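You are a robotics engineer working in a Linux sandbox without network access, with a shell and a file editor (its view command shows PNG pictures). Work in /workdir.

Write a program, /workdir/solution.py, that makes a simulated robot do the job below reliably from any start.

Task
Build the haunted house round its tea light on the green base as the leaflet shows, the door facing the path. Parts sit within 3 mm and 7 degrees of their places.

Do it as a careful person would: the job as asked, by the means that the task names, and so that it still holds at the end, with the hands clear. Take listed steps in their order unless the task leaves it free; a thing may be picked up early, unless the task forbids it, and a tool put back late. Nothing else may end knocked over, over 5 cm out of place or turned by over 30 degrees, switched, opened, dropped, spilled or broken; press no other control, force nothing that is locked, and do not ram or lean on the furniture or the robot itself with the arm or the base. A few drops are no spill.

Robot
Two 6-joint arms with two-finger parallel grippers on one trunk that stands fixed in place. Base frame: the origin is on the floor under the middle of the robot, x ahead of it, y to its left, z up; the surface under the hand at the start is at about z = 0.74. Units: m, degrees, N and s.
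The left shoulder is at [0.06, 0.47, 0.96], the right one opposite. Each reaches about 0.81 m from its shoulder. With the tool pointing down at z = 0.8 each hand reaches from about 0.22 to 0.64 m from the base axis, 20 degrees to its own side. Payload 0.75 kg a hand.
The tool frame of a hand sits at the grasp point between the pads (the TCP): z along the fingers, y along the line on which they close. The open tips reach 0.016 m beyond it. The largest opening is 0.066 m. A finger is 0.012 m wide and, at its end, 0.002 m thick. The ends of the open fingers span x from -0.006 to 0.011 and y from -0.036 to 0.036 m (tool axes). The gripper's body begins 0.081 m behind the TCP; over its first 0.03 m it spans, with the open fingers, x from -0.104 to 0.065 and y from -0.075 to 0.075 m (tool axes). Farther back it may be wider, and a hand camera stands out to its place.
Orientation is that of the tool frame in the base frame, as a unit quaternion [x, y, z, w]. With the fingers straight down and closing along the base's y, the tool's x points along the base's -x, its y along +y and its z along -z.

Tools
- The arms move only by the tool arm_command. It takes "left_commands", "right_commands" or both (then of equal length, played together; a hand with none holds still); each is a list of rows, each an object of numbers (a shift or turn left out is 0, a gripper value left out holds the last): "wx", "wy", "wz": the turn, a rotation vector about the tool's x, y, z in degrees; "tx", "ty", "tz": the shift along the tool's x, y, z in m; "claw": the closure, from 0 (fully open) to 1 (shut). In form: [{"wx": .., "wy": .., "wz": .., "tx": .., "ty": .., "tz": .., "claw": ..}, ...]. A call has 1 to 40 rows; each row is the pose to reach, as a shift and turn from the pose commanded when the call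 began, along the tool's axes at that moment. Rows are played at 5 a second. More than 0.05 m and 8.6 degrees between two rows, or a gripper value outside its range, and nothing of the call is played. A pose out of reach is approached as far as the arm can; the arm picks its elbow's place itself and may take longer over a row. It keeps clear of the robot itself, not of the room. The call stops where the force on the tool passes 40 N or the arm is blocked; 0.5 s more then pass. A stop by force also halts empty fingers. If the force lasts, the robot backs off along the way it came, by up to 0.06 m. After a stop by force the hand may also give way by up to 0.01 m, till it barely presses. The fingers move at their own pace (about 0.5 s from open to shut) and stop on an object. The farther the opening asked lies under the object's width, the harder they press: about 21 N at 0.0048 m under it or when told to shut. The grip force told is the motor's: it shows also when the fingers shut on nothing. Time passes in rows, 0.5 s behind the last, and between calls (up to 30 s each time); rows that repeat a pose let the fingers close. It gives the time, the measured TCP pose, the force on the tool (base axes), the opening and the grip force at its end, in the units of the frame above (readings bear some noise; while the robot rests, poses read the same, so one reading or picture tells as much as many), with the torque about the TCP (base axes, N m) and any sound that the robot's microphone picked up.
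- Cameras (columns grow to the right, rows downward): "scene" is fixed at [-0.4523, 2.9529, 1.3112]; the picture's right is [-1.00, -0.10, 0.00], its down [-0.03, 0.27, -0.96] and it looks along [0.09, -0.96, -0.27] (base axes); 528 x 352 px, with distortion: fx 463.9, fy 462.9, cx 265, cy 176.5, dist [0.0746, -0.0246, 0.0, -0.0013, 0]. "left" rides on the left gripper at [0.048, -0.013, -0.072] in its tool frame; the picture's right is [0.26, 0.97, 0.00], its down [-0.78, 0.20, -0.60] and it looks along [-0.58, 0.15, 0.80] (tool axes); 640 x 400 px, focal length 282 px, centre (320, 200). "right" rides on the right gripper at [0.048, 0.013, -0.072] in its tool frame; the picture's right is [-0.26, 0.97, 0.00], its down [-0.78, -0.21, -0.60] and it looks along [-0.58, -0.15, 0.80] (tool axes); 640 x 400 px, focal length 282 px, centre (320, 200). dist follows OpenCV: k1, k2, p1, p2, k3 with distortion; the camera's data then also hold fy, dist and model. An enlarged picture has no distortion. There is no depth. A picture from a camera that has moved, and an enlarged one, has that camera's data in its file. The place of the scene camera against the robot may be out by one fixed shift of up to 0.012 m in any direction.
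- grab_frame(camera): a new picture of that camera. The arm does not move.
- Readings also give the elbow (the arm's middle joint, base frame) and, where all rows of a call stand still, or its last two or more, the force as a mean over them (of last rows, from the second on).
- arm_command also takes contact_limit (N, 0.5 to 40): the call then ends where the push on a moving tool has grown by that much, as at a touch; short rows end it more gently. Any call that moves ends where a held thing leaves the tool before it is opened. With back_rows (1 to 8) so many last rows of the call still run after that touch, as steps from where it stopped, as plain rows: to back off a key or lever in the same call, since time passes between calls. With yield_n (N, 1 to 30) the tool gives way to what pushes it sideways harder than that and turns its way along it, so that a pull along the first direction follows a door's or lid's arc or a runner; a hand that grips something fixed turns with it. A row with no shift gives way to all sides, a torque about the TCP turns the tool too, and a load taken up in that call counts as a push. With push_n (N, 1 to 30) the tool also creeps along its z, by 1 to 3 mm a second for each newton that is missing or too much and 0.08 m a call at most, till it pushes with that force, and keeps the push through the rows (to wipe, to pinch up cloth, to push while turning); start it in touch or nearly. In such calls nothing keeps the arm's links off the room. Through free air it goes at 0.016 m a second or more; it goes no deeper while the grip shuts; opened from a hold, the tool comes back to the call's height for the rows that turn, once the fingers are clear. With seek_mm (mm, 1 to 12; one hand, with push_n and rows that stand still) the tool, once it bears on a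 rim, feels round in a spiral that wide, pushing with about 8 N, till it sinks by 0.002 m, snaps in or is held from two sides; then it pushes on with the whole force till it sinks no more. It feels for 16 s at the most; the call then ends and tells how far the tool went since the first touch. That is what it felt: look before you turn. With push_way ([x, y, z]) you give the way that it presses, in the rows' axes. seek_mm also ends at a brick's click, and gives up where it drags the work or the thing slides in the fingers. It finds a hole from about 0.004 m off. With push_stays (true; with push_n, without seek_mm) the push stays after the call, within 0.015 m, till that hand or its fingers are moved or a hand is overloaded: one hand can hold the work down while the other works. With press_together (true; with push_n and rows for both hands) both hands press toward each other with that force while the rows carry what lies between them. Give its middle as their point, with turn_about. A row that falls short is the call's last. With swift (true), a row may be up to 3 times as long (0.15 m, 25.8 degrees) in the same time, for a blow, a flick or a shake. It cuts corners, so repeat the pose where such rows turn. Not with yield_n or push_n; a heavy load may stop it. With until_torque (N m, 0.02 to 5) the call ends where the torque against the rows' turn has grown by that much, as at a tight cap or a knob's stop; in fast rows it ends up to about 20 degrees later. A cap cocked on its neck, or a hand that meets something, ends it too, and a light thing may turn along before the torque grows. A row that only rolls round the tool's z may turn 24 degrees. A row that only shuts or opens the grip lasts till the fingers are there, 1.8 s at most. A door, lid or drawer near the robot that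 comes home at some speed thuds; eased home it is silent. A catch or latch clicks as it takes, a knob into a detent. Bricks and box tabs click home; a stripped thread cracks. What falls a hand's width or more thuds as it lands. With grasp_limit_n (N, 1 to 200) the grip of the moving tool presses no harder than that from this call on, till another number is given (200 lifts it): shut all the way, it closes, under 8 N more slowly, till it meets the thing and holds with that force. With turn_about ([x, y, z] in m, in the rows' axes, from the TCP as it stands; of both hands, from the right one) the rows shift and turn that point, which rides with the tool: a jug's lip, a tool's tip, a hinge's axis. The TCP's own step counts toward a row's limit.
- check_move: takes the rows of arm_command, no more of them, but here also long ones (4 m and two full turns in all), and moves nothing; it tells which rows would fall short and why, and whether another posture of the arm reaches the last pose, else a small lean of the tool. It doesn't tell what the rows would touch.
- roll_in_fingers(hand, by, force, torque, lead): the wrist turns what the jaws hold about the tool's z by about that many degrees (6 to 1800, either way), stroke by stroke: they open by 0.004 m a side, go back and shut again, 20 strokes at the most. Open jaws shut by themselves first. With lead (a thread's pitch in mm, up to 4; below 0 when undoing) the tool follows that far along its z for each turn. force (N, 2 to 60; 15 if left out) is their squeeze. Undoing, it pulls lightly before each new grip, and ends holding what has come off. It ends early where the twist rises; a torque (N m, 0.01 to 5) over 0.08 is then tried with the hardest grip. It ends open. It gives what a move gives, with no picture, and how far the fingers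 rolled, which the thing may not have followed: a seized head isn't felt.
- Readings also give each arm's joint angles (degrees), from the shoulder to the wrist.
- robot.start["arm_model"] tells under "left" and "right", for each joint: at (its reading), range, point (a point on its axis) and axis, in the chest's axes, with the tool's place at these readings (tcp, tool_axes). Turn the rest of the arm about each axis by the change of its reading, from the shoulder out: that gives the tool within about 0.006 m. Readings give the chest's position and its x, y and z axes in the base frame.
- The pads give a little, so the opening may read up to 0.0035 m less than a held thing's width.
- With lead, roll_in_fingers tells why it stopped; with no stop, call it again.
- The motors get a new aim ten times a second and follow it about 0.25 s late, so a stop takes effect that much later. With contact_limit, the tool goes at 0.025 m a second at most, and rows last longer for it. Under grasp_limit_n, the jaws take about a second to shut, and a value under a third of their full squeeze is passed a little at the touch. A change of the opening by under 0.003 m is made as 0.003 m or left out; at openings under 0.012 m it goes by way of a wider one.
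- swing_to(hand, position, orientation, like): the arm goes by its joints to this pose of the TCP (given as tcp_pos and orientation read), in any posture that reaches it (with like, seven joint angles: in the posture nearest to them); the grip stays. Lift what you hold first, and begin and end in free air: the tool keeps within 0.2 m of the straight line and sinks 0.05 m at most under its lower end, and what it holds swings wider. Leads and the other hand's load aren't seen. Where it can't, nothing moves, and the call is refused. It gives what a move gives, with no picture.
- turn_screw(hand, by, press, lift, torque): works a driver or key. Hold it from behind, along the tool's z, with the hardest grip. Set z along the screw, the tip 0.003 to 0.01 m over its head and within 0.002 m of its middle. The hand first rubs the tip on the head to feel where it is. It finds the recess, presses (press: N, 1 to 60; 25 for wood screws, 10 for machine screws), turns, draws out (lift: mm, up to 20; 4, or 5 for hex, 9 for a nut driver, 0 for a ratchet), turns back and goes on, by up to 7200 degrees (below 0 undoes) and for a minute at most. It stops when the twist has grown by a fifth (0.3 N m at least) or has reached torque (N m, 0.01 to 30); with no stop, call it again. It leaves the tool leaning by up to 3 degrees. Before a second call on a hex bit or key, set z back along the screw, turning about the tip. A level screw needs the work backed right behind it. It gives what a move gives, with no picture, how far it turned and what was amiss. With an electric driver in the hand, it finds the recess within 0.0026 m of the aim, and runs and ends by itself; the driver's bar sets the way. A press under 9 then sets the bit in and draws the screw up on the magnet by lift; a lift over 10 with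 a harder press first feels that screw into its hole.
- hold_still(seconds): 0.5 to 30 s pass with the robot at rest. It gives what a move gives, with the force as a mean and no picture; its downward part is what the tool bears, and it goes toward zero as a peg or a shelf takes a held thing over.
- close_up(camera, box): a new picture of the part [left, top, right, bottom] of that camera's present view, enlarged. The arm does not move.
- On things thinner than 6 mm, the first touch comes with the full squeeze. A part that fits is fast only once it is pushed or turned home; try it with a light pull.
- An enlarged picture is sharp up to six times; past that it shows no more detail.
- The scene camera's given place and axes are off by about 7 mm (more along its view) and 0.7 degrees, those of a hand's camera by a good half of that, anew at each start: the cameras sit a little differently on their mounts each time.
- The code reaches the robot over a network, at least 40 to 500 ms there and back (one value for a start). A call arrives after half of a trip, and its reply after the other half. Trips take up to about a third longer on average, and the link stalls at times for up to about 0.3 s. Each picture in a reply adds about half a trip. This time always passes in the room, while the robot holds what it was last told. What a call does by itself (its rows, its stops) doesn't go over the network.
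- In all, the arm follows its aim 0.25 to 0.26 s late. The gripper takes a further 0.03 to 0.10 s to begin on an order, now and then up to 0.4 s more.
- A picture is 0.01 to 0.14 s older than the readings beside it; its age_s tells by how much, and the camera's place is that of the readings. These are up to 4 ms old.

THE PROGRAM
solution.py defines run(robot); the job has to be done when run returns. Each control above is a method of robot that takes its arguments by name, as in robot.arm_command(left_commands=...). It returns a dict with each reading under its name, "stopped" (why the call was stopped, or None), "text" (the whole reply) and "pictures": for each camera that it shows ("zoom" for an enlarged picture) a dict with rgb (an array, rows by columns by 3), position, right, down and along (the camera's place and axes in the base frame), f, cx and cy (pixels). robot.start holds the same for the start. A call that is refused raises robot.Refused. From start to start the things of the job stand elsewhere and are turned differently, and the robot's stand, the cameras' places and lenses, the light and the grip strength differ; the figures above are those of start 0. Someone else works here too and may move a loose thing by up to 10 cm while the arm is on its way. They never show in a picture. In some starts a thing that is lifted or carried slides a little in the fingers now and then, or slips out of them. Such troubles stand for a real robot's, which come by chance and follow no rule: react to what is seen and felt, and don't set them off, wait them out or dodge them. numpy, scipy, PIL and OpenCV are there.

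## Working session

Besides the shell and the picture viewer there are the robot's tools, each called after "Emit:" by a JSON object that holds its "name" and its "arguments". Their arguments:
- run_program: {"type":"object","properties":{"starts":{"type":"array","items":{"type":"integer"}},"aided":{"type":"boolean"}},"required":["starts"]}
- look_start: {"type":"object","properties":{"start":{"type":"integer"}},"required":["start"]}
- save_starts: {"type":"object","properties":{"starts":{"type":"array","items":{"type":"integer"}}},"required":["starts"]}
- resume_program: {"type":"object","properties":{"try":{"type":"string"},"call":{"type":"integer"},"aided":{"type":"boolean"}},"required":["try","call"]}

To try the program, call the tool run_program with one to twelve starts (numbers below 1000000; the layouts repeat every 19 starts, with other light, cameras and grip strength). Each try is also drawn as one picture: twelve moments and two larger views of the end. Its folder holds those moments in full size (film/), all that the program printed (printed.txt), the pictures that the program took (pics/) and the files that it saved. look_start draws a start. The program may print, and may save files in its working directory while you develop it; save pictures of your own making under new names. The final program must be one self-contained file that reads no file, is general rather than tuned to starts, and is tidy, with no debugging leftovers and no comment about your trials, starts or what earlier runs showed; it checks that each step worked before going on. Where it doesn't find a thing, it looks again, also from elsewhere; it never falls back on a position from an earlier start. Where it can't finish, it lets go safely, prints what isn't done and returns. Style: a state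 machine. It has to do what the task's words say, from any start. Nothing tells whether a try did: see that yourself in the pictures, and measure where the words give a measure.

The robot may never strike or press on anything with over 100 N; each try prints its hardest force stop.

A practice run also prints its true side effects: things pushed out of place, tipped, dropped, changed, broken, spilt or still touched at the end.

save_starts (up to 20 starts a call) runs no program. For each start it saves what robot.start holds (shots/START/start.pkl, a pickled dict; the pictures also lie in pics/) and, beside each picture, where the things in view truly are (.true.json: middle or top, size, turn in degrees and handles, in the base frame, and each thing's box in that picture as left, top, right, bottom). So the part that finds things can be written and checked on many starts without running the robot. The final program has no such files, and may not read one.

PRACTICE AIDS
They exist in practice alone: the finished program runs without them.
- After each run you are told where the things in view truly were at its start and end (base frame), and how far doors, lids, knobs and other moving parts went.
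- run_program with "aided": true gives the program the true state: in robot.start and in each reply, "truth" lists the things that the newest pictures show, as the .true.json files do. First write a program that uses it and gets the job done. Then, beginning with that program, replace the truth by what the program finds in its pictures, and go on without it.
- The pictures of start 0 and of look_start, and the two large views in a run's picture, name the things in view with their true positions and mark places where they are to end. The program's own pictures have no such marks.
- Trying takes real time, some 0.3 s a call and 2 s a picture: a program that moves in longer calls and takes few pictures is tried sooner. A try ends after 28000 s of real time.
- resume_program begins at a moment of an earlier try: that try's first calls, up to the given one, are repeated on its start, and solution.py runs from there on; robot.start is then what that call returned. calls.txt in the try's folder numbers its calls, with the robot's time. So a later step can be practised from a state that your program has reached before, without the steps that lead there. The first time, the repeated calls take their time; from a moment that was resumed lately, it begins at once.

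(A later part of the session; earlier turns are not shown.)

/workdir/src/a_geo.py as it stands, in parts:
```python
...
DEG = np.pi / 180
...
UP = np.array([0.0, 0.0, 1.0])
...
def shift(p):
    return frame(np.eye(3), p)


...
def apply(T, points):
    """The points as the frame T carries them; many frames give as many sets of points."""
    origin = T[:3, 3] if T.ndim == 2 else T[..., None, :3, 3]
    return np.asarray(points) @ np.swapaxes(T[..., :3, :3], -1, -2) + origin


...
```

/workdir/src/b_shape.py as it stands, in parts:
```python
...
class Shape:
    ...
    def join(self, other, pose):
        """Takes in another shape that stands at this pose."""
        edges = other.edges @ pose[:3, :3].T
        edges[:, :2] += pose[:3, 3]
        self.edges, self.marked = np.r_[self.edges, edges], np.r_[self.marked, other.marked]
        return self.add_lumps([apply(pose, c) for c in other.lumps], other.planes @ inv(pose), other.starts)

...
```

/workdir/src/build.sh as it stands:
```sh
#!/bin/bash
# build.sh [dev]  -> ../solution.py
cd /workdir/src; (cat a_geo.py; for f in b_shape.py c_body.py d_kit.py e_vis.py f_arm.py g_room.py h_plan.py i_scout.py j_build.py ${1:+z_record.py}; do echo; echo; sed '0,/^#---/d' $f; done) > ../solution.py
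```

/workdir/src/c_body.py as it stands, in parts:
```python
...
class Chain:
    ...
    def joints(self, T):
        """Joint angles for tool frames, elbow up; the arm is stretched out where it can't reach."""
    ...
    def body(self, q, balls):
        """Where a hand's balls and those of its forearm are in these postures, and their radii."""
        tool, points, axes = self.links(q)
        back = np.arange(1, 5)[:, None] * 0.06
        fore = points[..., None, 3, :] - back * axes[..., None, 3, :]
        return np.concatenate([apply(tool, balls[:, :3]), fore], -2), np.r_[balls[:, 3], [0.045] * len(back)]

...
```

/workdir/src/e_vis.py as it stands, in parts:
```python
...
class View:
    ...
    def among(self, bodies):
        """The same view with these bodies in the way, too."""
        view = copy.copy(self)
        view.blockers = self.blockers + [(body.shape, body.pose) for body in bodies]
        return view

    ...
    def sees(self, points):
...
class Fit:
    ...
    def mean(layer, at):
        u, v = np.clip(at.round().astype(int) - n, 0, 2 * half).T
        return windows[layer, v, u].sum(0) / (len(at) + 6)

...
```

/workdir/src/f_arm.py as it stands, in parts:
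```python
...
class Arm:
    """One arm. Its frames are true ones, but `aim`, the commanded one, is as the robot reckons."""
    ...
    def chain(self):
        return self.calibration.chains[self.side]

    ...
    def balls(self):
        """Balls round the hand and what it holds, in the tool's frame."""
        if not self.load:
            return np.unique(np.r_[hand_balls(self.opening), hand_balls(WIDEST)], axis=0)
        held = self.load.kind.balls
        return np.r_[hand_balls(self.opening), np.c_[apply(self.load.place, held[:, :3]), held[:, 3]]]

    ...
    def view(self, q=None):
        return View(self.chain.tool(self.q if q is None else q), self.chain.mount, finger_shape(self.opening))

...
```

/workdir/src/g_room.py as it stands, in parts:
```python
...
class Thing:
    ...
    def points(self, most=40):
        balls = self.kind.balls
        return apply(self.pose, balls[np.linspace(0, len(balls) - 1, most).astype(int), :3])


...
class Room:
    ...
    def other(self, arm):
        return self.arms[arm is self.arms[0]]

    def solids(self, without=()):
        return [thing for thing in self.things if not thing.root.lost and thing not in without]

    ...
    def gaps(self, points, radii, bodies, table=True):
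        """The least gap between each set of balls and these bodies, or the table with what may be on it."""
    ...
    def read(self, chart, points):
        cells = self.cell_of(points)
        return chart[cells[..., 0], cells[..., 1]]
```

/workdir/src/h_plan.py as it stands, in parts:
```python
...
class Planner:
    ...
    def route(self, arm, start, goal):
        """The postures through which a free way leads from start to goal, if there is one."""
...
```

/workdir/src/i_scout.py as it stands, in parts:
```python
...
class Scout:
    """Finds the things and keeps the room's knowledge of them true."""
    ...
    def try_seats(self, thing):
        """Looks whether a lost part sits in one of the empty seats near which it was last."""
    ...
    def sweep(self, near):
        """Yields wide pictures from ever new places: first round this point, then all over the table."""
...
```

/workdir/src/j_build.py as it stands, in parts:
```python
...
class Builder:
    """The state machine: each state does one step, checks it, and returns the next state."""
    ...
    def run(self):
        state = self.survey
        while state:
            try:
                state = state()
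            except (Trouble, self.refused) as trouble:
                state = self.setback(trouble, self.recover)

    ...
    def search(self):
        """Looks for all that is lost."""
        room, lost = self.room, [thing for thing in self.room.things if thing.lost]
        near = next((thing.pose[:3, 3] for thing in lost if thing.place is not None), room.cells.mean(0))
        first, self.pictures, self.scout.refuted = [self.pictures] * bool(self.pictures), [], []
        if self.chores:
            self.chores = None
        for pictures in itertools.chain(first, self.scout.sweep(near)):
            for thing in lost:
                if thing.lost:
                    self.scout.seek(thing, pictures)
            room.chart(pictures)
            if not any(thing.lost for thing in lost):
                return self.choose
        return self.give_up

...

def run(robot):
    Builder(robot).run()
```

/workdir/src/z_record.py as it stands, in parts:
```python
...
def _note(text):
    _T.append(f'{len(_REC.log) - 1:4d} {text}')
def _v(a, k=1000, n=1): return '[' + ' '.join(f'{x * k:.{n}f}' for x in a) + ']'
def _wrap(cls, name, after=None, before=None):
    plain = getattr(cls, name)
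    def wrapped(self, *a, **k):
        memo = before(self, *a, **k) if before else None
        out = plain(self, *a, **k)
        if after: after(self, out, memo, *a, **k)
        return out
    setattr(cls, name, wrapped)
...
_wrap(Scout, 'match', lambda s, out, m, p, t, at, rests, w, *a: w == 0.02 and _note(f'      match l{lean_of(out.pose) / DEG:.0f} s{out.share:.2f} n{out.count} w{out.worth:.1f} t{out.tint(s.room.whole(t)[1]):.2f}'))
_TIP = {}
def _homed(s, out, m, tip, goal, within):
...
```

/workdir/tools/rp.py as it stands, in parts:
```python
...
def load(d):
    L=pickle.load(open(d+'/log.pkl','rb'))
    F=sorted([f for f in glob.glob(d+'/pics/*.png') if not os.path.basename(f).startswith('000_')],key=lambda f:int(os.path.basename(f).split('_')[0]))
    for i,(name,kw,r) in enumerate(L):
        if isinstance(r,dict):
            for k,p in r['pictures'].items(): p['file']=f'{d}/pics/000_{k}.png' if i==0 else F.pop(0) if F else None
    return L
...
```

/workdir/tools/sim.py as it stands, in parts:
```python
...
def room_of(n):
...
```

```bash
cd /workdir && python - <<'E'
s=open('src/j_build.py').read()
s=s.replace('''        if self.chores:
            self.chores = None
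        for pictures in itertools.chain(first, self.scout.sweep(near)):
            for thing in lost:
''','''        if self.chores:
            self.chores = None
        for thing in lost:
            if thing.place is not None:
                self.scout.try_seats(thing)
        for pictures in itertools.chain(first or [[]], self.scout.sweep(near)):
            for thing in lost:
''')
open('src/j_build.py','w').write(s)
s=open('src/z_record.py').read()
a=s.index("_TIP = {}"); b=s.index("def run(robot):")
s=s[:a]+'''_STEPS = []
_wrap(Arm, 'slide', lambda s, out, m, tip, goal: _STEPS.append((apply(s.pose, tip), s.borne)))
_wrap(Arm, 'home_in', lambda s, out, m, tip, goal, w: _note(f'   homed {_v(apply(s.pose, tip) - goal, n=2)} in {len(_STEPS)}'), lambda *a: _STEPS.clear())
_wrap(Arm, 'lower', lambda s, out, m, tip, goal, e: _note(f'   lower e{e * 1000:.0f} left {out * 1000:.1f} n{len(_STEPS)} ' + ' '.join(f'{_v(p - goal - e * UP)}{f:.1f}' for p, f in _STEPS)), lambda *a: _STEPS.clear())
_wrap(Planner, 'way', lambda s, out, m, arm, g: not out and _note(f'   no way {arm.side} {_v(arm.q, 1 / DEG, 0)} {_v(g, 1 / DEG, 0)}'))
_wrap(Scout, 'try_seats', lambda s, out, m, t: _note(f'   try_seats {t.kind.name} {not t.lost}'))
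'''+s[b:]
open('src/z_record.py','w').write(s)
E
cat > tools/dry.py <<'E'
"""the whole state machine on a true room with a perfect arm and no vision: tests ways"""
from sim import *
import j_build as J, f_arm
from j_build import *
def dry(n):
    room=room_of(n)
    class R: start=pickle.load(open(f'/workdir/shots/{n}/start.pkl','rb')); Refused=KeyError
    b=Builder(R); b.room=room; b.planner=Planner(room); b.scout=Scout(room,b.planner); b.calibration.views=[1]; st=dict(calls=0,noway=0,rot=0,mingap=1)
    def travel(s,route,pace=.04,opening=None):
        st['calls']+=1; st['rot']+=np.abs(np.diff(np.r_[[s.q],route],axis=0)).max(1).sum(); s.q=np.array(route[-1])
        P,r=s.chain.body(s.q,s.balls()); st['mingap']=min(st['mingap'],room.gaps(P,r,[room.other(s)],False))
    def grip(s,o): s.width=o or b.move.width; s.opening=s.width
    def to(s,tip,goal,*a): s.q=s.chain.joints(shift(goal-apply(s.pose,tip))@s.pose); return 0
    Arm.travel,Arm.grip,Arm.home_in,Arm.lower,Arm.relax=travel,grip,to,to,lambda s:0
    Scout.look=lambda *a:None; Scout.refit=lambda *a:True; Scout.gauge=lambda s,parts,p:[(1,0,1)]*len(parts)
    def sight(s,m):
        P=np.r_[m.thing.points()]; st.setdefault('seen',[]).append(room.other(m.arm).view().among(room.solids([m.thing])+[m.arm]).sees(P).mean()); return 1,1
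    Scout.sight=sight
    Builder.inspect=lambda s:s.park
    way=Planner.way
    def w(s,a,g):
        o=way(s,a,g); st['noway']+=not o; return o
    b.planner.way=lambda a,g:w(b.planner,a,g)
    b.survey=b.choose; t0=time.time(); b.run()
    print(n,'calls',st['calls'],'noway',st['noway'],'rot %.0f'%(st['rot']/DEG),'mingap %.0f'%(st['mingap']*1000),'seen',np.array(st.get('seen',[])).round(1),'%.0fs'%(time.time()-t0),flush=True)
for n in map(int,sys.argv[1:]): dry(n)
E
cd tools; export OMP_NUM_THREADS=1; timeout 560 python dry.py 0 1 2 3 4 5 6 7 8 9 > /tmp/d1.txt 2>&1 & timeout 560 python dry.py 10 11 12 13 14 15 16 17 18 > /tmp/d2.txt 2>&1; wait; cat /tmp/d1.txt /tmp/d2.txt | grep -v "house is built"
```

```text
0 calls 163 noway 2 rot 6694 mingap 11 seen [0.8 0.8 1.  0.8 0.  1.  0.8 0.8 0.9 0.9 0.8 0.8 0.8 0.8 0.5 0.6 0.6] 56s
1 calls 151 noway 4 rot 5260 mingap 5 seen [0.8 1.  1.  1.  0.7 0.9 0.9 0.8 0.9 0.9 0.9 0.6 0.7 0.6 0.9 0.5] 48s
2 calls 147 noway 2 rot 5567 mingap 23 seen [1.  1.  0.9 0.9 0.9 0.9 0.8 0.7 1.  1.  0.9 0.8 0.6 0.6 0.4 0.6] 51s
3 calls 154 noway 4 rot 7439 mingap 10 seen [0.8 1.  0.9 0.9 0.8 0.9 0.8 0.8 0.9 0.9 0.8 0.6 0.6 0.6 0.8 0.6] 50s
4 calls 177 noway 4 rot 6505 mingap 11 seen [0.8 0.9 1.  1.  1.  0.9 0.8 0.9 0.8 0.9 1.  0.9 0.5 0.6 0.9 0.8 0.9 0.6] 98s
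5 calls 158 noway 2 rot 5733 mingap 7 seen [0.9 1.  1.  0.9 0.9 0.8 0.7 0.9 0.8 1.  0.8 0.8 0.8 0.6 0.6 0.6] 48s
6 calls 154 noway 2 rot 6013 mingap 13 seen [0.8 0.8 1.  0.8 0.8 0.8 0.9 0.9 0.9 1.  0.9 0.5 0.8 0.6 0.9 0.6] 50s
7 calls 159 noway 5 rot 5733 mingap 9 seen [0.8 1.  0.9 1.  1.  0.8 0.9 0.7 0.9 0.9 0.9 0.5 0.8 0.8 0.9 0.6] 53s
8 calls 155 noway 4 rot 6974 mingap 5 seen [0.8 1.  0.9 0.9 0.9 0.8 0.8 0.8 0.9 1.  0.9 0.6 0.6 0.6 0.8 0.5] 67s
10 calls 145 noway 1 rot 5267 mingap 21 seen [1.  1.  0.8 0.9 0.8 0.8 0.9 0.9 0.8 1.  0.9 0.6 0.7 0.6 0.9 0.4] 46s
11 calls 138 noway 2 rot 4786 mingap 16 seen [0.9 0.9 0.9 1.  0.9 0.9 0.8 0.9 0.9 1.  0.8 0.8 0.8 0.7 0.5 0.6] 55s
12 calls 157 noway 5 rot 5870 mingap 11 seen [0.9 0.9 0.7 0.7 0.6 0.8 0.8 0.9 0.8 0.9 0.8 0.6 0.9 0.5 0.5 0.6] 55s
13 calls 151 noway 5 rot 6726 mingap 7 seen [0.8 1.  1.  1.  1.  0.9 0.8 0.9 1.  1.  0.9 0.5 0.8 0.7 0.6 0.7] 47s
14 calls 179 noway 6 rot 7802 mingap 15 seen [1.  0.6 0.8 1.  0.8 1.  1.  1.  0.8 0.9 0.8 0.9 0.9 1.  0.8 0.8 0.6 0.3 0.7] 79s
15 calls 162 noway 7 rot 6918 mingap 11 seen [0.8 0.9 0.9 0.9 0.9 0.8 0.8 0.8 0.9 0.9 1.  0.8 0.8 0.6 0.8 0.5] 54s
16 calls 154 noway 4 rot 6651 mingap 6 seen [0.6 1.  1.  1.  1.  0.9 0.8 0.9 0.9 1.  0.8 0.7 0.7 0.6 0.6 0.8] 60s
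17 calls 157 noway 1 rot 5161 mingap 16 seen [1.  1.  0.8 0.9 0.9 0.9 0.9 0.8 0.8 0.8 0.8 0.9 0.8 0.8 0.8 0.6 0.6] 64s
18 calls 152 noway 2 rot 6215 mingap 21 seen [0.9 1.  0.9 0.7 0.7 0.8 0.8 0.8 0.9 0.8 0.8 0.8 0.8 0.6 1.  0.6] 61s
```

```bash
cd /workdir && src/build.sh dev && python -c "import solution"
```

```text
(no output)
```

Emit:
{"name": "run_program", "arguments": {"starts": [38,39,40,41,42,43,44,45,46,47,48,49]}}

```text
start 38: the program ran to its end; ended at 259 s after 112 calls; force stops 0; side effects: none; picture: runs/024_start38/film.png
truly, at the start (base frame, m): graveyard base middle [0.544, -0.031, 0.749], turned -17.0 degrees; battery tea light middle [0.339, 0.034, 0.758], turned -8.0 degrees; window wall middle [0.452, 0.202, 0.776], turned -103.0 degrees; window wall middle [0.421, 0.209, 0.776], turned -103.0 degrees; window wall middle [0.39, 0.216, 0.776], turned -103.0 degrees; door wall middle [0.359, 0.223, 0.776], turned -103.0 degrees; grooved corner post middle [0.506, -0.182, 0.782], turned -90.0 degrees; grooved corner post middle [0.506, -0.226, 0.782], turned -90.0 degrees; grooved corner post middle [0.506, -0.27, 0.782], turned -90.0 degrees; grooved corner post middle [0.506, -0.314, 0.782], turned -90.0 degrees; upper storey middle [0.563, 0.179, 0.768], turned -67.0 degrees; slate roof middle [0.36, 0.329, 0.758], turned -146.0 degrees; chimney middle [0.636, -0.189, 0.756], turned -147.0 degrees; chimney middle [0.309, -0.324, 0.756], turned 71.0 degrees; roof bat middle [0.448, -0.288, 0.775], turned -90.0 degrees; gravestone middle [0.39, -0.192, 0.766], turned -90.0 degrees
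truly, at the end (base frame, m): graveyard base middle [0.544, -0.031, 0.749], turned -17.0 degrees; battery tea light middle [0.339, 0.034, 0.758], turned -8.0 degrees; window wall middle [0.452, 0.202, 0.776], turned -103.0 degrees; window wall middle [0.421, 0.209, 0.776], turned -103.0 degrees; window wall middle [0.39, 0.216, 0.776], turned -103.0 degrees; door wall middle [0.359, 0.223, 0.776], turned -103.0 degrees; grooved corner post middle [0.506, -0.182, 0.782], turned -90.0 degrees; grooved corner post middle [0.506, -0.226, 0.782], turned -90.0 degrees; grooved corner post middle [0.506, -0.27, 0.782], turned -90.0 degrees; grooved corner post middle [0.506, -0.314, 0.782], turned -90.0 degrees; upper storey middle [0.563, 0.179, 0.768], turned -67.0 degrees; slate roof middle [0.36, 0.329, 0.758], turned -146.0 degrees; chimney middle [0.636, -0.189, 0.756], turned -147.0 degrees; chimney middle [0.309, -0.324, 0.756], turned 71.0 degrees; roof bat middle [0.448, -0.288, 0.775], turned -90.0 degrees; gravestone middle [0.39, -0.192, 0.766], turned -90.0 degrees
Not done: tea light, post, post, post, post, window wall, window wall, window wall, door wall, upper storey, roof, chimney, chimney, bat, tree, gravestone.

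start 39: the program ran to its end; ended at 1277 s after 667 calls; force stops 0; side effects: none; picture: runs/024_start39/film.png
truly, at the start (base frame, m): graveyard base middle [0.49, 0.078, 0.749], turned -167.0 degrees; battery tea light middle [0.364, 0.418, 0.758], turned 179.0 degrees; window wall middle [0.43, 0.278, 0.776], turned -75.0 degrees; window wall middle [0.399, 0.269, 0.776], turned -75.0 degrees; window wall middle [0.368, 0.261, 0.776], turned -75.0 degrees; door wall middle [0.337, 0.253, 0.776], turned -75.0 degrees; grooved corner post middle [0.536, -0.076, 0.782], turned -78.0 degrees; grooved corner post middle [0.545, -0.119, 0.782], turned -78.0 degrees; grooved corner post middle [0.554, -0.162, 0.782], turned -78.0 degrees; grooved corner post middle [0.563, -0.205, 0.782], turned -78.0 degrees; upper storey middle [0.601, 0.258, 0.768], turned -171.0 degrees; slate roof middle [0.469, 0.378, 0.758], turned 20.0 degrees; chimney middle [0.661, -0.087, 0.756], turned -118.0 degrees; roof bat middle [0.501, -0.192, 0.775], turned -78.0 degrees; gravestone middle [0.424, -0.111, 0.766], turned -78.0 degrees; dead tree middle [0.483, -0.108, 0.778], turned -78.0 degrees
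truly, at the end (base frame, m): graveyard base middle [0.361, 0.046, 0.749], turned -94.0 degrees; window wall middle [0.384, 0.081, 0.786], turned -4.0 degrees; window wall middle [0.379, 0.009, 0.786], turned 177.0 degrees; door wall middle [0.345, 0.048, 0.786], turned -94.0 degrees; grooved corner post middle [0.42, 0.079, 0.782], turned -4.0 degrees; grooved corner post middle [0.347, 0.083, 0.782], turned -4.0 degrees; grooved corner post middle [0.415, 0.007, 0.782], turned -4.0 degrees; grooved corner post middle [0.343, 0.012, 0.782], turned -94.0 degrees; upper storey middle [0.382, 0.046, 0.842], turned 86.0 degrees; slate roof middle [0.382, 0.047, 0.882], turned -94.0 degrees; chimney middle [0.384, 0.072, 0.906], turned -93.0 degrees; chimney middle [0.38, 0.021, 0.906], turned 176.0 degrees; roof bat middle [0.382, 0.046, 0.921], turned -93.0 degrees; gravestone middle [0.307, -0.012, 0.766], turned -94.0 degrees; dead tree middle [0.316, 0.115, 0.778], turned -94.0 degrees; earring box middle [0.387, -0.425, 0.748], turned -84.0 degrees
Setback: the tea light did not go in
Setback: the tree has shifted
The house is built.

start 40: the program ran to its end; ended at 281 s after 107 calls; force stops 0; side effects: none; picture: runs/024_start40/film.png
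truly, at the start (base frame, m): graveyard base middle [0.463, 0.103, 0.749], turned -68.0 degrees; battery tea light middle [0.262, 0.412, 0.758], turned 38.0 degrees; window wall middle [0.321, 0.282, 0.776], turned -90.0 degrees; window wall middle [0.289, 0.282, 0.776], turned -90.0 degrees; window wall middle [0.257, 0.282, 0.776], turned -90.0 degrees; door wall middle [0.225, 0.282, 0.776], turned -90.0 degrees; grooved corner post middle [0.559, -0.113, 0.782], turned -99.0 degrees; grooved corner post middle [0.552, -0.157, 0.782], turned -99.0 degrees; grooved corner post middle [0.546, -0.2, 0.782], turned -99.0 degrees; upper storey middle [0.505, 0.329, 0.768], turned -10.0 degrees; slate roof middle [0.381, 0.406, 0.758], turned 154.0 degrees; chimney middle [0.471, -0.292, 0.756], turned 77.0 degrees; chimney middle [0.281, 0.158, 0.756], turned 59.0 degrees; roof bat middle [0.492, -0.166, 0.775], turned -99.0 degrees; gravestone middle [0.449, -0.063, 0.766], turned -99.0 degrees; dead tree middle [0.505, -0.081, 0.778], turned -99.0 degrees
truly, at the end (base frame, m): graveyard base middle [0.463, 0.103, 0.749], turned -68.0 degrees; battery tea light middle [0.262, 0.412, 0.758], turned 38.0 degrees; window wall middle [0.321, 0.282, 0.776], turned -90.0 degrees; window wall middle [0.289, 0.282, 0.776], turned -90.0 degrees; window wall middle [0.257, 0.282, 0.776], turned -90.0 degrees; door wall middle [0.225, 0.282, 0.776], turned -90.0 degrees; grooved corner post middle [0.565, -0.07, 0.782], turned -99.0 degrees; grooved corner post middle [0.559, -0.113, 0.782], turned -99.0 degrees; grooved corner post middle [0.552, -0.157, 0.782], turned -99.0 degrees; grooved corner post middle [0.546, -0.2, 0.782], turned -99.0 degrees; upper storey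 middle [0.505, 0.329, 0.768], turned -10.0 degrees; slate roof middle [0.381, 0.406, 0.758], turned 154.0 degrees; chimney middle [0.471, -0.292, 0.756], turned 77.0 degrees; chimney middle [0.281, 0.158, 0.756], turned 59.0 degrees; roof bat middle [0.492, -0.166, 0.775], turned -99.0 degrees; gravestone middle [0.449, -0.063, 0.766], turned -99.0 degrees
Not done: tea light, post, post, post, post, window wall, window wall, window wall, door wall, upper storey, roof, chimney, chimney, bat, tree, gravestone.

start 41: the program ran to its end; ended at 1314 s after 773 calls; force stops 1, the hardest at 46 N; side effects: none; picture: runs/024_start41/film.png
truly, at the start (base frame, m): graveyard base middle [0.329, 0.127, 0.749], turned 114.0 degrees; battery tea light middle [0.372, 0.426, 0.758], turned 29.0 degrees; window wall middle [0.385, 0.33, 0.776], turned -75.0 degrees; window wall middle [0.354, 0.322, 0.776], turned -75.0 degrees; window wall middle [0.323, 0.314, 0.776], turned -75.0 degrees; door wall middle [0.292, 0.306, 0.776], turned -75.0 degrees; grooved corner post middle [0.502, -0.065, 0.782], turned -95.0 degrees; grooved corner post middle [0.499, -0.109, 0.782], turned -95.0 degrees; grooved corner post middle [0.495, -0.152, 0.782], turned -95.0 degrees; grooved corner post middle [0.492, -0.196, 0.782], turned -95.0 degrees; upper storey middle [0.535, 0.275, 0.768], turned 172.0 degrees; slate roof middle [0.582, 0.423, 0.758], turned -11.0 degrees; chimney middle [0.496, 0.032, 0.756], turned -143.0 degrees; chimney middle [0.286, -0.175, 0.756], turned -170.0 degrees; roof bat middle [0.436, -0.166, 0.775], turned -95.0 degrees; gravestone middle [0.386, -0.066, 0.766], turned -95.0 degrees
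truly, at the end (base frame, m): graveyard base middle [0.341, 0.062, 0.749], turned -156.0 degrees; window wall middle [0.317, 0.029, 0.786], turned -65.0 degrees; window wall middle [0.382, 0.059, 0.786], turned -65.0 degrees; window wall middle [0.365, 0.012, 0.786], turned -155.0 degrees; door wall middle [0.334, 0.077, 0.786], turned -156.0 degrees; grooved corner post middle [0.367, 0.092, 0.782], turned -66.0 degrees; grooved corner post middle [0.397, 0.026, 0.782], turned -155.0 degrees; grooved corner post middle [0.331, -0.004, 0.782], turned -155.0 degrees; grooved corner post middle [0.301, 0.062, 0.782], turned 25.0 degrees; upper storey middle [0.349, 0.044, 0.842], turned -156.0 degrees; slate roof middle [0.349, 0.045, 0.882], turned -156.0 degrees; chimney middle [0.373, 0.055, 0.906], turned -156.0 degrees; chimney middle [0.325, 0.034, 0.906], turned -66.0 degrees; roof bat middle [0.349, 0.044, 0.921], turned -156.0 degrees; gravestone middle [0.264, 0.082, 0.766], turned -155.0 degrees; dead tree middle [0.381, 0.136, 0.778], turned -155.0 degrees
Setback: stopped in row 2 (left hand): the force on the tool passed its limit at 46 N (the readings are from after the stop); the commanded pose is now the measured one
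Setback: the base is not where it was
Setback: the post did not go in
Setback: the post did not go in
Setback: the post did not go in
Setback: the chimney did not go in
Setback: the chimney did not go in
Setback: the gravestone did not go in
Setback: the gravestone did not go in
Setback: the gravestone did not go in
The house is built.

start 42: the program ran to its end; ended at 466 s after 192 calls; force stops 0; side effects: none; picture: runs/024_start42/film.png
truly, at the start (base frame, m): graveyard base middle [0.53, 0.162, 0.749], turned -5.0 degrees; battery tea light middle [0.345, 0.138, 0.758], turned -157.0 degrees; window wall middle [0.494, 0.328, 0.776], turned -98.0 degrees; window wall middle [0.462, 0.333, 0.776], turned -98.0 degrees; window wall middle [0.43, 0.338, 0.776], turned -98.0 degrees; door wall middle [0.399, 0.343, 0.776], turned -98.0 degrees; grooved corner post middle [0.479, -0.036, 0.782], turned -65.0 degrees; grooved corner post middle [0.498, -0.076, 0.782], turned -65.0 degrees; grooved corner post middle [0.517, -0.116, 0.782], turned -65.0 degrees; grooved corner post middle [0.535, -0.156, 0.782], turned -65.0 degrees; upper storey middle [0.641, 0.451, 0.768], turned 108.0 degrees; slate roof middle [0.333, 0.444, 0.758], turned 9.0 degrees; chimney middle [0.401, -0.219, 0.747], turned 102.0 degrees; chimney middle [0.63, 0.054, 0.756], turned 72.0 degrees; roof bat middle [0.472, -0.157, 0.775], turned -65.0 degrees; gravestone middle [0.379, -0.095, 0.766], turned -65.0 degrees
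truly, at the end (base frame, m): graveyard base middle [0.391, 0.099, 0.749], turned -93.0 degrees; battery tea light middle [0.548, 0.246, 0.758], turned 71.0 degrees; window wall middle [0.494, 0.328, 0.776], turned -98.0 degrees; window wall middle [0.462, 0.333, 0.776], turned -98.0 degrees; window wall middle [0.43, 0.338, 0.776], turned -98.0 degrees; door wall middle [0.399, 0.343, 0.776], turned -98.0 degrees; grooved corner post middle [0.479, -0.036, 0.782], turned -65.0 degrees; grooved corner post middle [0.498, -0.076, 0.782], turned -65.0 degrees; grooved corner post middle [0.517, -0.116, 0.782], turned -65.0 degrees; grooved corner post middle [0.535, -0.156, 0.782], turned -65.0 degrees; upper storey middle [0.641, 0.451, 0.768], turned 108.0 degrees; slate roof middle [0.333, 0.444, 0.758], turned 9.0 degrees; chimney middle [0.401, -0.219, 0.747], turned 102.0 degrees; chimney middle [0.63, 0.054, 0.756], turned 72.0 degrees; roof bat middle [0.472, -0.157, 0.775], turned -65.0 degrees; gravestone middle [0.379, -0.095, 0.766], turned -65.0 degrees
Setback: stopped in row 21 (left hand): the held thing left the tool; the commanded pose is now the measured one
Not done: tea light, post, post, post, post, window wall, window wall, window wall, door wall, upper storey, roof, chimney, chimney, bat, tree, gravestone.

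start 43: the program ran to its end; ended at 926 s after 519 calls; force stops 0; side effects: house roof on the floor; picture: runs/024_start43/film.png
truly, at the start (base frame, m): graveyard base middle [0.406, -0.031, 0.749], turned -6.0 degrees; battery tea light middle [0.672, 0.31, 0.758], turned 13.0 degrees; window wall middle [0.456, 0.173, 0.776], turned -93.0 degrees; window wall middle [0.424, 0.175, 0.776], turned -93.0 degrees; window wall middle [0.392, 0.176, 0.776], turned -93.0 degrees; door wall middle [0.36, 0.178, 0.776], turned -93.0 degrees; grooved corner post middle [0.484, -0.175, 0.782], turned -76.0 degrees; grooved corner post middle [0.495, -0.218, 0.782], turned -76.0 degrees; grooved corner post middle [0.505, -0.261, 0.782], turned -76.0 degrees; grooved corner post middle [0.516, -0.303, 0.782], turned -76.0 degrees; upper storey middle [0.586, 0.188, 0.768], turned -36.0 degrees; slate roof middle [0.359, 0.316, 0.758], turned -51.0 degrees; chimney middle [0.596, -0.147, 0.756], turned -165.0 degrees; chimney middle [0.642, -0.278, 0.756], turned -92.0 degrees; roof bat middle [0.454, -0.292, 0.775], turned -76.0 degrees; gravestone middle [0.374, -0.214, 0.766], turned -76.0 degrees
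truly, at the end (base frame, m): graveyard base middle [0.379, -0.038, 0.749], turned -7.0 degrees; window wall middle [0.346, -0.014, 0.786], turned -97.0 degrees; window wall middle [0.387, 0.018, 0.786], turned -8.0 degrees; window wall middle [0.418, -0.023, 0.786], turned 82.0 degrees; door wall middle [0.377, -0.054, 0.786], turned -7.0 degrees; grooved corner post middle [0.422, 0.013, 0.782], turned 83.0 degrees; grooved corner post middle [0.351, 0.022, 0.782], turned -97.0 degrees; grooved corner post middle [0.341, -0.05, 0.782], turned -7.0 degrees; grooved corner post middle [0.413, -0.059, 0.782], turned -7.0 degrees; upper storey middle [0.382, -0.019, 0.842], turned -8.0 degrees; chimney middle [0.596, -0.147, 0.756], turned -165.0 degrees; chimney middle [0.642, -0.278, 0.756], turned -92.0 degrees; roof bat middle [0.451, -0.293, 0.775], turned -76.0 degrees; gravestone middle [0.372, -0.215, 0.766], turned -76.0 degrees; dead tree middle [0.43, -0.21, 0.778], turned -76.0 degrees; earring box middle [0.387, -0.525, 0.748], turned -84.0 degrees
Setback: the post did not go in
Setback: stopped in row 23 (left hand): the held thing left the tool; the commanded pose is now the measured one
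Not done: roof, chimney, chimney, bat, tree, gravestone.

start 44: the program ran to its end; ended at 941 s after 601 calls; force stops 0; side effects: none; picture: runs/024_start44/film.png
truly, at the start (base frame, m): graveyard base middle [0.397, 0.054, 0.749], turned 106.0 degrees; battery tea light middle [0.288, 0.225, 0.758], turned -159.0 degrees; window wall middle [0.486, 0.264, 0.776], turned -92.0 degrees; window wall middle [0.454, 0.265, 0.776], turned -92.0 degrees; window wall middle [0.422, 0.266, 0.776], turned -92.0 degrees; door wall middle [0.39, 0.267, 0.776], turned -92.0 degrees; grooved corner post middle [0.436, -0.15, 0.782], turned -99.0 degrees; grooved corner post middle [0.43, -0.193, 0.782], turned -99.0 degrees; grooved corner post middle [0.423, -0.237, 0.782], turned -99.0 degrees; grooved corner post middle [0.416, -0.28, 0.782], turned -99.0 degrees; upper storey middle [0.637, 0.224, 0.768], turned -113.0 degrees; slate roof middle [0.508, 0.394, 0.758], turned 171.0 degrees; chimney middle [0.548, -0.055, 0.756], turned -142.0 degrees; roof bat middle [0.363, -0.246, 0.775], turned -99.0 degrees; gravestone middle [0.32, -0.143, 0.766], turned -99.0 degrees; dead tree middle [0.376, -0.161, 0.778], turned -99.0 degrees
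truly, at the end (base frame, m): graveyard base middle [0.337, -0.001, 0.749], turned 3.0 degrees; battery tea light middle [0.336, 0.018, 0.772], turned -156.0 degrees; window wall middle [0.335, 0.055, 0.786], turned 3.0 degrees; window wall middle [0.3, 0.018, 0.786], turned 93.0 degrees; door wall middle [0.338, -0.017, 0.786], turned 2.0 degrees; grooved corner post middle [0.37, 0.057, 0.782], turned -88.0 degrees; grooved corner post middle [0.299, 0.053, 0.782], turned 3.0 degrees; grooved corner post middle [0.374, -0.016, 0.782], turned -88.0 degrees; grooved corner post middle [0.302, -0.019, 0.782], turned 3.0 degrees; upper storey middle [0.337, 0.018, 0.842], turned -177.0 degrees; slate roof middle [0.337, 0.018, 0.882], turned -178.0 degrees; chimney middle [0.311, 0.017, 0.906], turned -178.0 degrees; chimney middle [0.363, 0.019, 0.906], turned -88.0 degrees; roof bat middle [0.337, 0.018, 0.921], turned 2.0 degrees; gravestone middle [0.401, -0.048, 0.766], turned 2.0 degrees; dead tree middle [0.273, -0.054, 0.778], turned 2.0 degrees
Setback: the tea light is not where it was
The house is built.

start 45: the program ran to its end; ended at 279 s after 102 calls; force stops 0; side effects: none; picture: runs/024_start45/film.png
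truly, at the start (base frame, m): graveyard base middle [0.386, 0.136, 0.749], turned -92.0 degrees; battery tea light middle [0.312, 0.451, 0.758], turned -95.0 degrees; window wall middle [0.408, 0.36, 0.776], turned -87.0 degrees; window wall middle [0.376, 0.358, 0.776], turned -87.0 degrees; window wall middle [0.344, 0.356, 0.776], turned -87.0 degrees; door wall middle [0.312, 0.355, 0.776], turned -87.0 degrees; grooved corner post middle [0.548, -0.037, 0.782], turned -107.0 degrees; grooved corner post middle [0.535, -0.079, 0.782], turned -107.0 degrees; grooved corner post middle [0.522, -0.121, 0.782], turned -107.0 degrees; grooved corner post middle [0.51, -0.163, 0.782], turned -107.0 degrees; upper storey middle [0.526, 0.332, 0.768], turned -113.0 degrees; slate roof middle [0.435, 0.451, 0.758], turned 177.0 degrees; chimney middle [0.417, -0.254, 0.756], turned -9.0 degrees; roof bat middle [0.462, -0.122, 0.775], turned -107.0 degrees; gravestone middle [0.433, -0.014, 0.766], turned -107.0 degrees; dead tree middle [0.486, -0.04, 0.778], turned -107.0 degrees
truly, at the end (base frame, m): graveyard base middle [0.386, 0.136, 0.749], turned -92.0 degrees; battery tea light middle [0.312, 0.451, 0.758], turned -95.0 degrees; window wall middle [0.408, 0.36, 0.776], turned -87.0 degrees; window wall middle [0.376, 0.358, 0.776], turned -87.0 degrees; window wall middle [0.344, 0.356, 0.776], turned -87.0 degrees; door wall middle [0.312, 0.355, 0.776], turned -87.0 degrees; grooved corner post middle [0.548, -0.037, 0.782], turned -107.0 degrees; grooved corner post middle [0.535, -0.079, 0.782], turned -107.0 degrees; grooved corner post middle [0.522, -0.121, 0.782], turned -107.0 degrees; grooved corner post middle [0.51, -0.163, 0.782], turned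 -107.0 degrees; upper storey middle [0.526, 0.332, 0.768], turned -113.0 degrees; slate roof middle [0.435, 0.451, 0.758], turned 177.0 degrees; chimney middle [0.246, -0.152, 0.756], turned 3.0 degrees; chimney middle [0.417, -0.254, 0.756], turned -9.0 degrees; roof bat middle [0.462, -0.122, 0.775], turned -107.0 degrees; gravestone middle [0.433, -0.014, 0.766], turned -107.0 degrees
Not done: tea light, post, post, post, post, window wall, window wall, window wall, door wall, upper storey, roof, chimney, chimney, bat, tree, gravestone.

start 46: the program ran to its end; ended at 289 s after 104 calls; force stops 0; side effects: none; picture: runs/024_start46/film.png
truly, at the start (base frame, m): graveyard base middle [0.403, 0.122, 0.749], turned -169.0 degrees; battery tea light middle [0.348, 0.376, 0.758], turned -141.0 degrees; window wall middle [0.368, 0.275, 0.776], turned -96.0 degrees; window wall middle [0.337, 0.279, 0.776], turned -96.0 degrees; window wall middle [0.305, 0.283, 0.776], turned -96.0 degrees; door wall middle [0.273, 0.286, 0.776], turned -96.0 degrees; grooved corner post middle [0.453, -0.043, 0.782], turned -82.0 degrees; grooved corner post middle [0.459, -0.086, 0.782], turned -82.0 degrees; grooved corner post middle [0.466, -0.13, 0.782], turned -82.0 degrees; grooved corner post middle [0.472, -0.173, 0.782], turned -82.0 degrees; upper storey middle [0.496, 0.297, 0.768], turned -158.0 degrees; slate roof middle [0.539, 0.428, 0.758], turned 101.0 degrees; chimney middle [0.247, -0.264, 0.756], turned -70.0 degrees; roof bat middle [0.411, -0.156, 0.775], turned -82.0 degrees; gravestone middle [0.34, -0.07, 0.766], turned -82.0 degrees; dead tree middle [0.399, -0.071, 0.778], turned -82.0 degrees
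truly, at the end (base frame, m): graveyard base middle [0.403, 0.122, 0.749], turned -169.0 degrees; window wall middle [0.368, 0.275, 0.776], turned -96.0 degrees; window wall middle [0.337, 0.279, 0.776], turned -96.0 degrees; window wall middle [0.305, 0.283, 0.776], turned -96.0 degrees; door wall middle [0.273, 0.286, 0.776], turned -96.0 degrees; grooved corner post middle [0.453, -0.043, 0.782], turned -82.0 degrees; grooved corner post middle [0.459, -0.086, 0.782], turned -82.0 degrees; grooved corner post middle [0.466, -0.13, 0.782], turned -82.0 degrees; grooved corner post middle [0.472, -0.173, 0.782], turned -82.0 degrees; upper storey middle [0.496, 0.297, 0.768], turned -158.0 degrees; slate roof middle [0.539, 0.428, 0.758], turned 101.0 degrees; chimney middle [0.247, -0.264, 0.756], turned -70.0 degrees; chimney middle [0.248, -0.114, 0.756], turned -144.0 degrees; roof bat middle [0.411, -0.156, 0.775], turned -82.0 degrees; gravestone middle [0.34, -0.07, 0.766], turned -82.0 degrees; dead tree middle [0.399, -0.071, 0.778], turned -82.0 degrees
Setback: the arm fell short
Not done: tea light, post, post, post, post, window wall, window wall, window wall, door wall, upper storey, roof, chimney, chimney, bat, tree, gravestone.

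start 47: the program ran to its end; ended at 1098 s after 483 calls; force stops 0; side effects: none; picture: runs/024_start47/film.png
truly, at the start (base frame, m): graveyard base middle [0.306, 0.062, 0.749], turned -9.0 degrees; battery tea light middle [0.216, 0.388, 0.758], turned -123.0 degrees; window wall middle [0.393, 0.256, 0.776], turned -73.0 degrees; window wall middle [0.362, 0.247, 0.776], turned -73.0 degrees; window wall middle [0.332, 0.238, 0.776], turned -73.0 degrees; door wall middle [0.301, 0.228, 0.776], turned -73.0 degrees; grooved corner post middle [0.348, -0.129, 0.782], turned -74.0 degrees; grooved corner post middle [0.36, -0.171, 0.782], turned -74.0 degrees; grooved corner post middle [0.372, -0.213, 0.782], turned -74.0 degrees; grooved corner post middle [0.384, -0.256, 0.782], turned -74.0 degrees; upper storey middle [0.536, 0.28, 0.768], turned -168.0 degrees; slate roof middle [0.476, 0.389, 0.758], turned 2.0 degrees; chimney middle [0.445, 0.025, 0.756], turned -144.0 degrees; chimney middle [0.309, -0.072, 0.756], turned 13.0 degrees; roof bat middle [0.322, -0.247, 0.775], turned -74.0 degrees; gravestone middle [0.239, -0.172, 0.766], turned -74.0 degrees
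truly, at the end (base frame, m): graveyard base middle [0.306, 0.062, 0.749], turned -9.0 degrees; battery tea light middle [0.216, 0.388, 0.758], turned -123.0 degrees; window wall middle [0.393, 0.256, 0.776], turned -73.0 degrees; window wall middle [0.362, 0.247, 0.776], turned -73.0 degrees; window wall middle [0.332, 0.238, 0.776], turned -73.0 degrees; door wall middle [0.301, 0.228, 0.776], turned -73.0 degrees; grooved corner post middle [0.348, -0.129, 0.782], turned -74.0 degrees; grooved corner post middle [0.36, -0.171, 0.782], turned -74.0 degrees; grooved corner post middle [0.372, -0.213, 0.782], turned -74.0 degrees; grooved corner post middle [0.384, -0.256, 0.782], turned -74.0 degrees; upper storey middle [0.536, 0.28, 0.768], turned -168.0 degrees; slate roof middle [0.476, 0.389, 0.758], turned 2.0 degrees; chimney middle [0.445, 0.025, 0.756], turned -144.0 degrees; chimney middle [0.309, -0.072, 0.756], turned 13.0 degrees; roof bat middle [0.322, -0.247, 0.775], turned -74.0 degrees; gravestone middle [0.239, -0.172, 0.766], turned -74.0 degrees
Setback: the views of the base disagree
Setback: the views of the base disagree
Setback: the views of the base disagree
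Setback: the views of the base disagree
Setback: the views of the base disagree
Setback: the views of the base disagree
Setback: the views of the base disagree
Setback: the views of the base disagree
Setback: the views of the base disagree
Setback: the views of the base disagree
Setback: the views of the base disagree
Setback: the views of the base disagree
Setback: the views of the base disagree
Not done: tea light, post, post, post, post, window wall, window wall, window wall, door wall, upper storey, roof, chimney, chimney, bat, tree, gravestone.

start 48: the program ran to its end; ended at 1461 s after 819 calls; force stops 0; side effects: none; picture: runs/024_start48/film.png
truly, at the start (base frame, m): graveyard base middle [0.485, 0.119, 0.749], turned -170.0 degrees; battery tea light middle [0.394, 0.399, 0.758], turned -132.0 degrees; window wall middle [0.426, 0.307, 0.776], turned -82.0 degrees; window wall middle [0.394, 0.303, 0.776], turned -82.0 degrees; window wall middle [0.363, 0.298, 0.776], turned -82.0 degrees; door wall middle [0.331, 0.294, 0.776], turned -82.0 degrees; grooved corner post middle [0.607, -0.041, 0.782], turned -75.0 degrees; grooved corner post middle [0.618, -0.083, 0.782], turned -75.0 degrees; grooved corner post middle [0.63, -0.126, 0.782], turned -75.0 degrees; grooved corner post middle [0.641, -0.169, 0.782], turned -75.0 degrees; upper storey middle [0.579, 0.301, 0.768], turned -119.0 degrees; slate roof middle [0.659, 0.436, 0.758], turned -40.0 degrees; chimney middle [0.412, -0.049, 0.756], turned -84.0 degrees; roof bat middle [0.578, -0.158, 0.775], turned -75.0 degrees; dead tree middle [0.556, -0.076, 0.778], turned -75.0 degrees; wall holder middle [0.378, 0.301, 0.747], turned -82.0 degrees
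truly, at the end (base frame, m): graveyard base middle [0.362, 0.082, 0.749], turned -96.0 degrees; window wall middle [0.379, 0.044, 0.786], turned 174.0 degrees; window wall middle [0.418, 0.076, 0.786], turned -96.0 degrees; window wall middle [0.386, 0.115, 0.786], turned -7.0 degrees; door wall middle [0.347, 0.083, 0.786], turned -96.0 degrees; grooved corner post middle [0.414, 0.04, 0.782], turned -6.0 degrees; grooved corner post middle [0.422, 0.111, 0.782], turned -6.0 degrees; grooved corner post middle [0.342, 0.048, 0.782], turned -6.0 degrees; grooved corner post middle [0.35, 0.119, 0.782], turned -5.0 degrees; upper storey middle [0.383, 0.08, 0.842], turned 84.0 degrees; slate roof middle [0.384, 0.081, 0.882], turned 84.0 degrees; chimney middle [0.38, 0.055, 0.906], turned -6.0 degrees; chimney middle [0.387, 0.106, 0.906], turned -96.0 degrees; roof bat middle [0.384, 0.081, 0.921], turned -96.0 degrees; gravestone middle [0.306, 0.026, 0.766], turned -96.0 degrees; dead tree middle [0.32, 0.154, 0.778], turned -96.0 degrees
Setback: the post did not go in
Setback: the window wall does not sit well
Setback: the roof is not where it was
Setback: the chimney did not go in
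Setback: the chimney is not where it was
Setback: the arm fell short
Setback: the tree did not go in
The house is built.

start 49: the program ran to its end; ended at 283 s after 108 calls; force stops 0; side effects: none; picture: runs/024_start49/film.png
truly, at the start (base frame, m): graveyard base middle [0.377, 0.04, 0.749], turned -90.0 degrees; battery tea light middle [0.449, 0.398, 0.758], turned -94.0 degrees; window wall middle [0.312, 0.236, 0.776], turned -119.0 degrees; window wall middle [0.284, 0.251, 0.776], turned -119.0 degrees; window wall middle [0.256, 0.267, 0.776], turned -119.0 degrees; door wall middle [0.228, 0.282, 0.776], turned -119.0 degrees; grooved corner post middle [0.337, -0.113, 0.782], turned -98.0 degrees; grooved corner post middle [0.331, -0.157, 0.782], turned -98.0 degrees; grooved corner post middle [0.325, -0.2, 0.782], turned -98.0 degrees; grooved corner post middle [0.319, -0.244, 0.782], turned -98.0 degrees; upper storey middle [0.48, 0.237, 0.768], turned 166.0 degrees; slate roof middle [0.291, 0.39, 0.758], turned -139.0 degrees; chimney middle [0.393, -0.124, 0.756], turned -15.0 degrees; chimney middle [0.385, -0.301, 0.756], turned -76.0 degrees; roof bat middle [0.265, -0.21, 0.775], turned -98.0 degrees; dead tree middle [0.277, -0.126, 0.778], turned -98.0 degrees
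truly, at the end (base frame, m): graveyard base middle [0.377, 0.04, 0.749], turned -90.0 degrees; battery tea light middle [0.449, 0.398, 0.758], turned -94.0 degrees; window wall middle [0.312, 0.236, 0.776], turned -119.0 degrees; window wall middle [0.284, 0.251, 0.776], turned -119.0 degrees; window wall middle [0.256, 0.267, 0.776], turned -119.0 degrees; door wall middle [0.228, 0.282, 0.776], turned -119.0 degrees; grooved corner post middle [0.337, -0.113, 0.782], turned -98.0 degrees; grooved corner post middle [0.331, -0.157, 0.782], turned -98.0 degrees; grooved corner post middle [0.325, -0.2, 0.782], turned -98.0 degrees; grooved corner post middle [0.319, -0.244, 0.782], turned -98.0 degrees; upper storey middle [0.48, 0.237, 0.768], turned 166.0 degrees; slate roof middle [0.291, 0.39, 0.758], turned -139.0 degrees; chimney middle [0.393, -0.124, 0.756], turned -15.0 degrees; chimney middle [0.385, -0.301, 0.756], turned -76.0 degrees; roof bat middle [0.265, -0.21, 0.775], turned -98.0 degrees; gravestone middle [0.22, -0.108, 0.766], turned -98.0 degrees
Not done: tea light, post, post, post, post, window wall, window wall, window wall, door wall, upper storey, roof, chimney, chimney, bat, tree, gravestone.
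```

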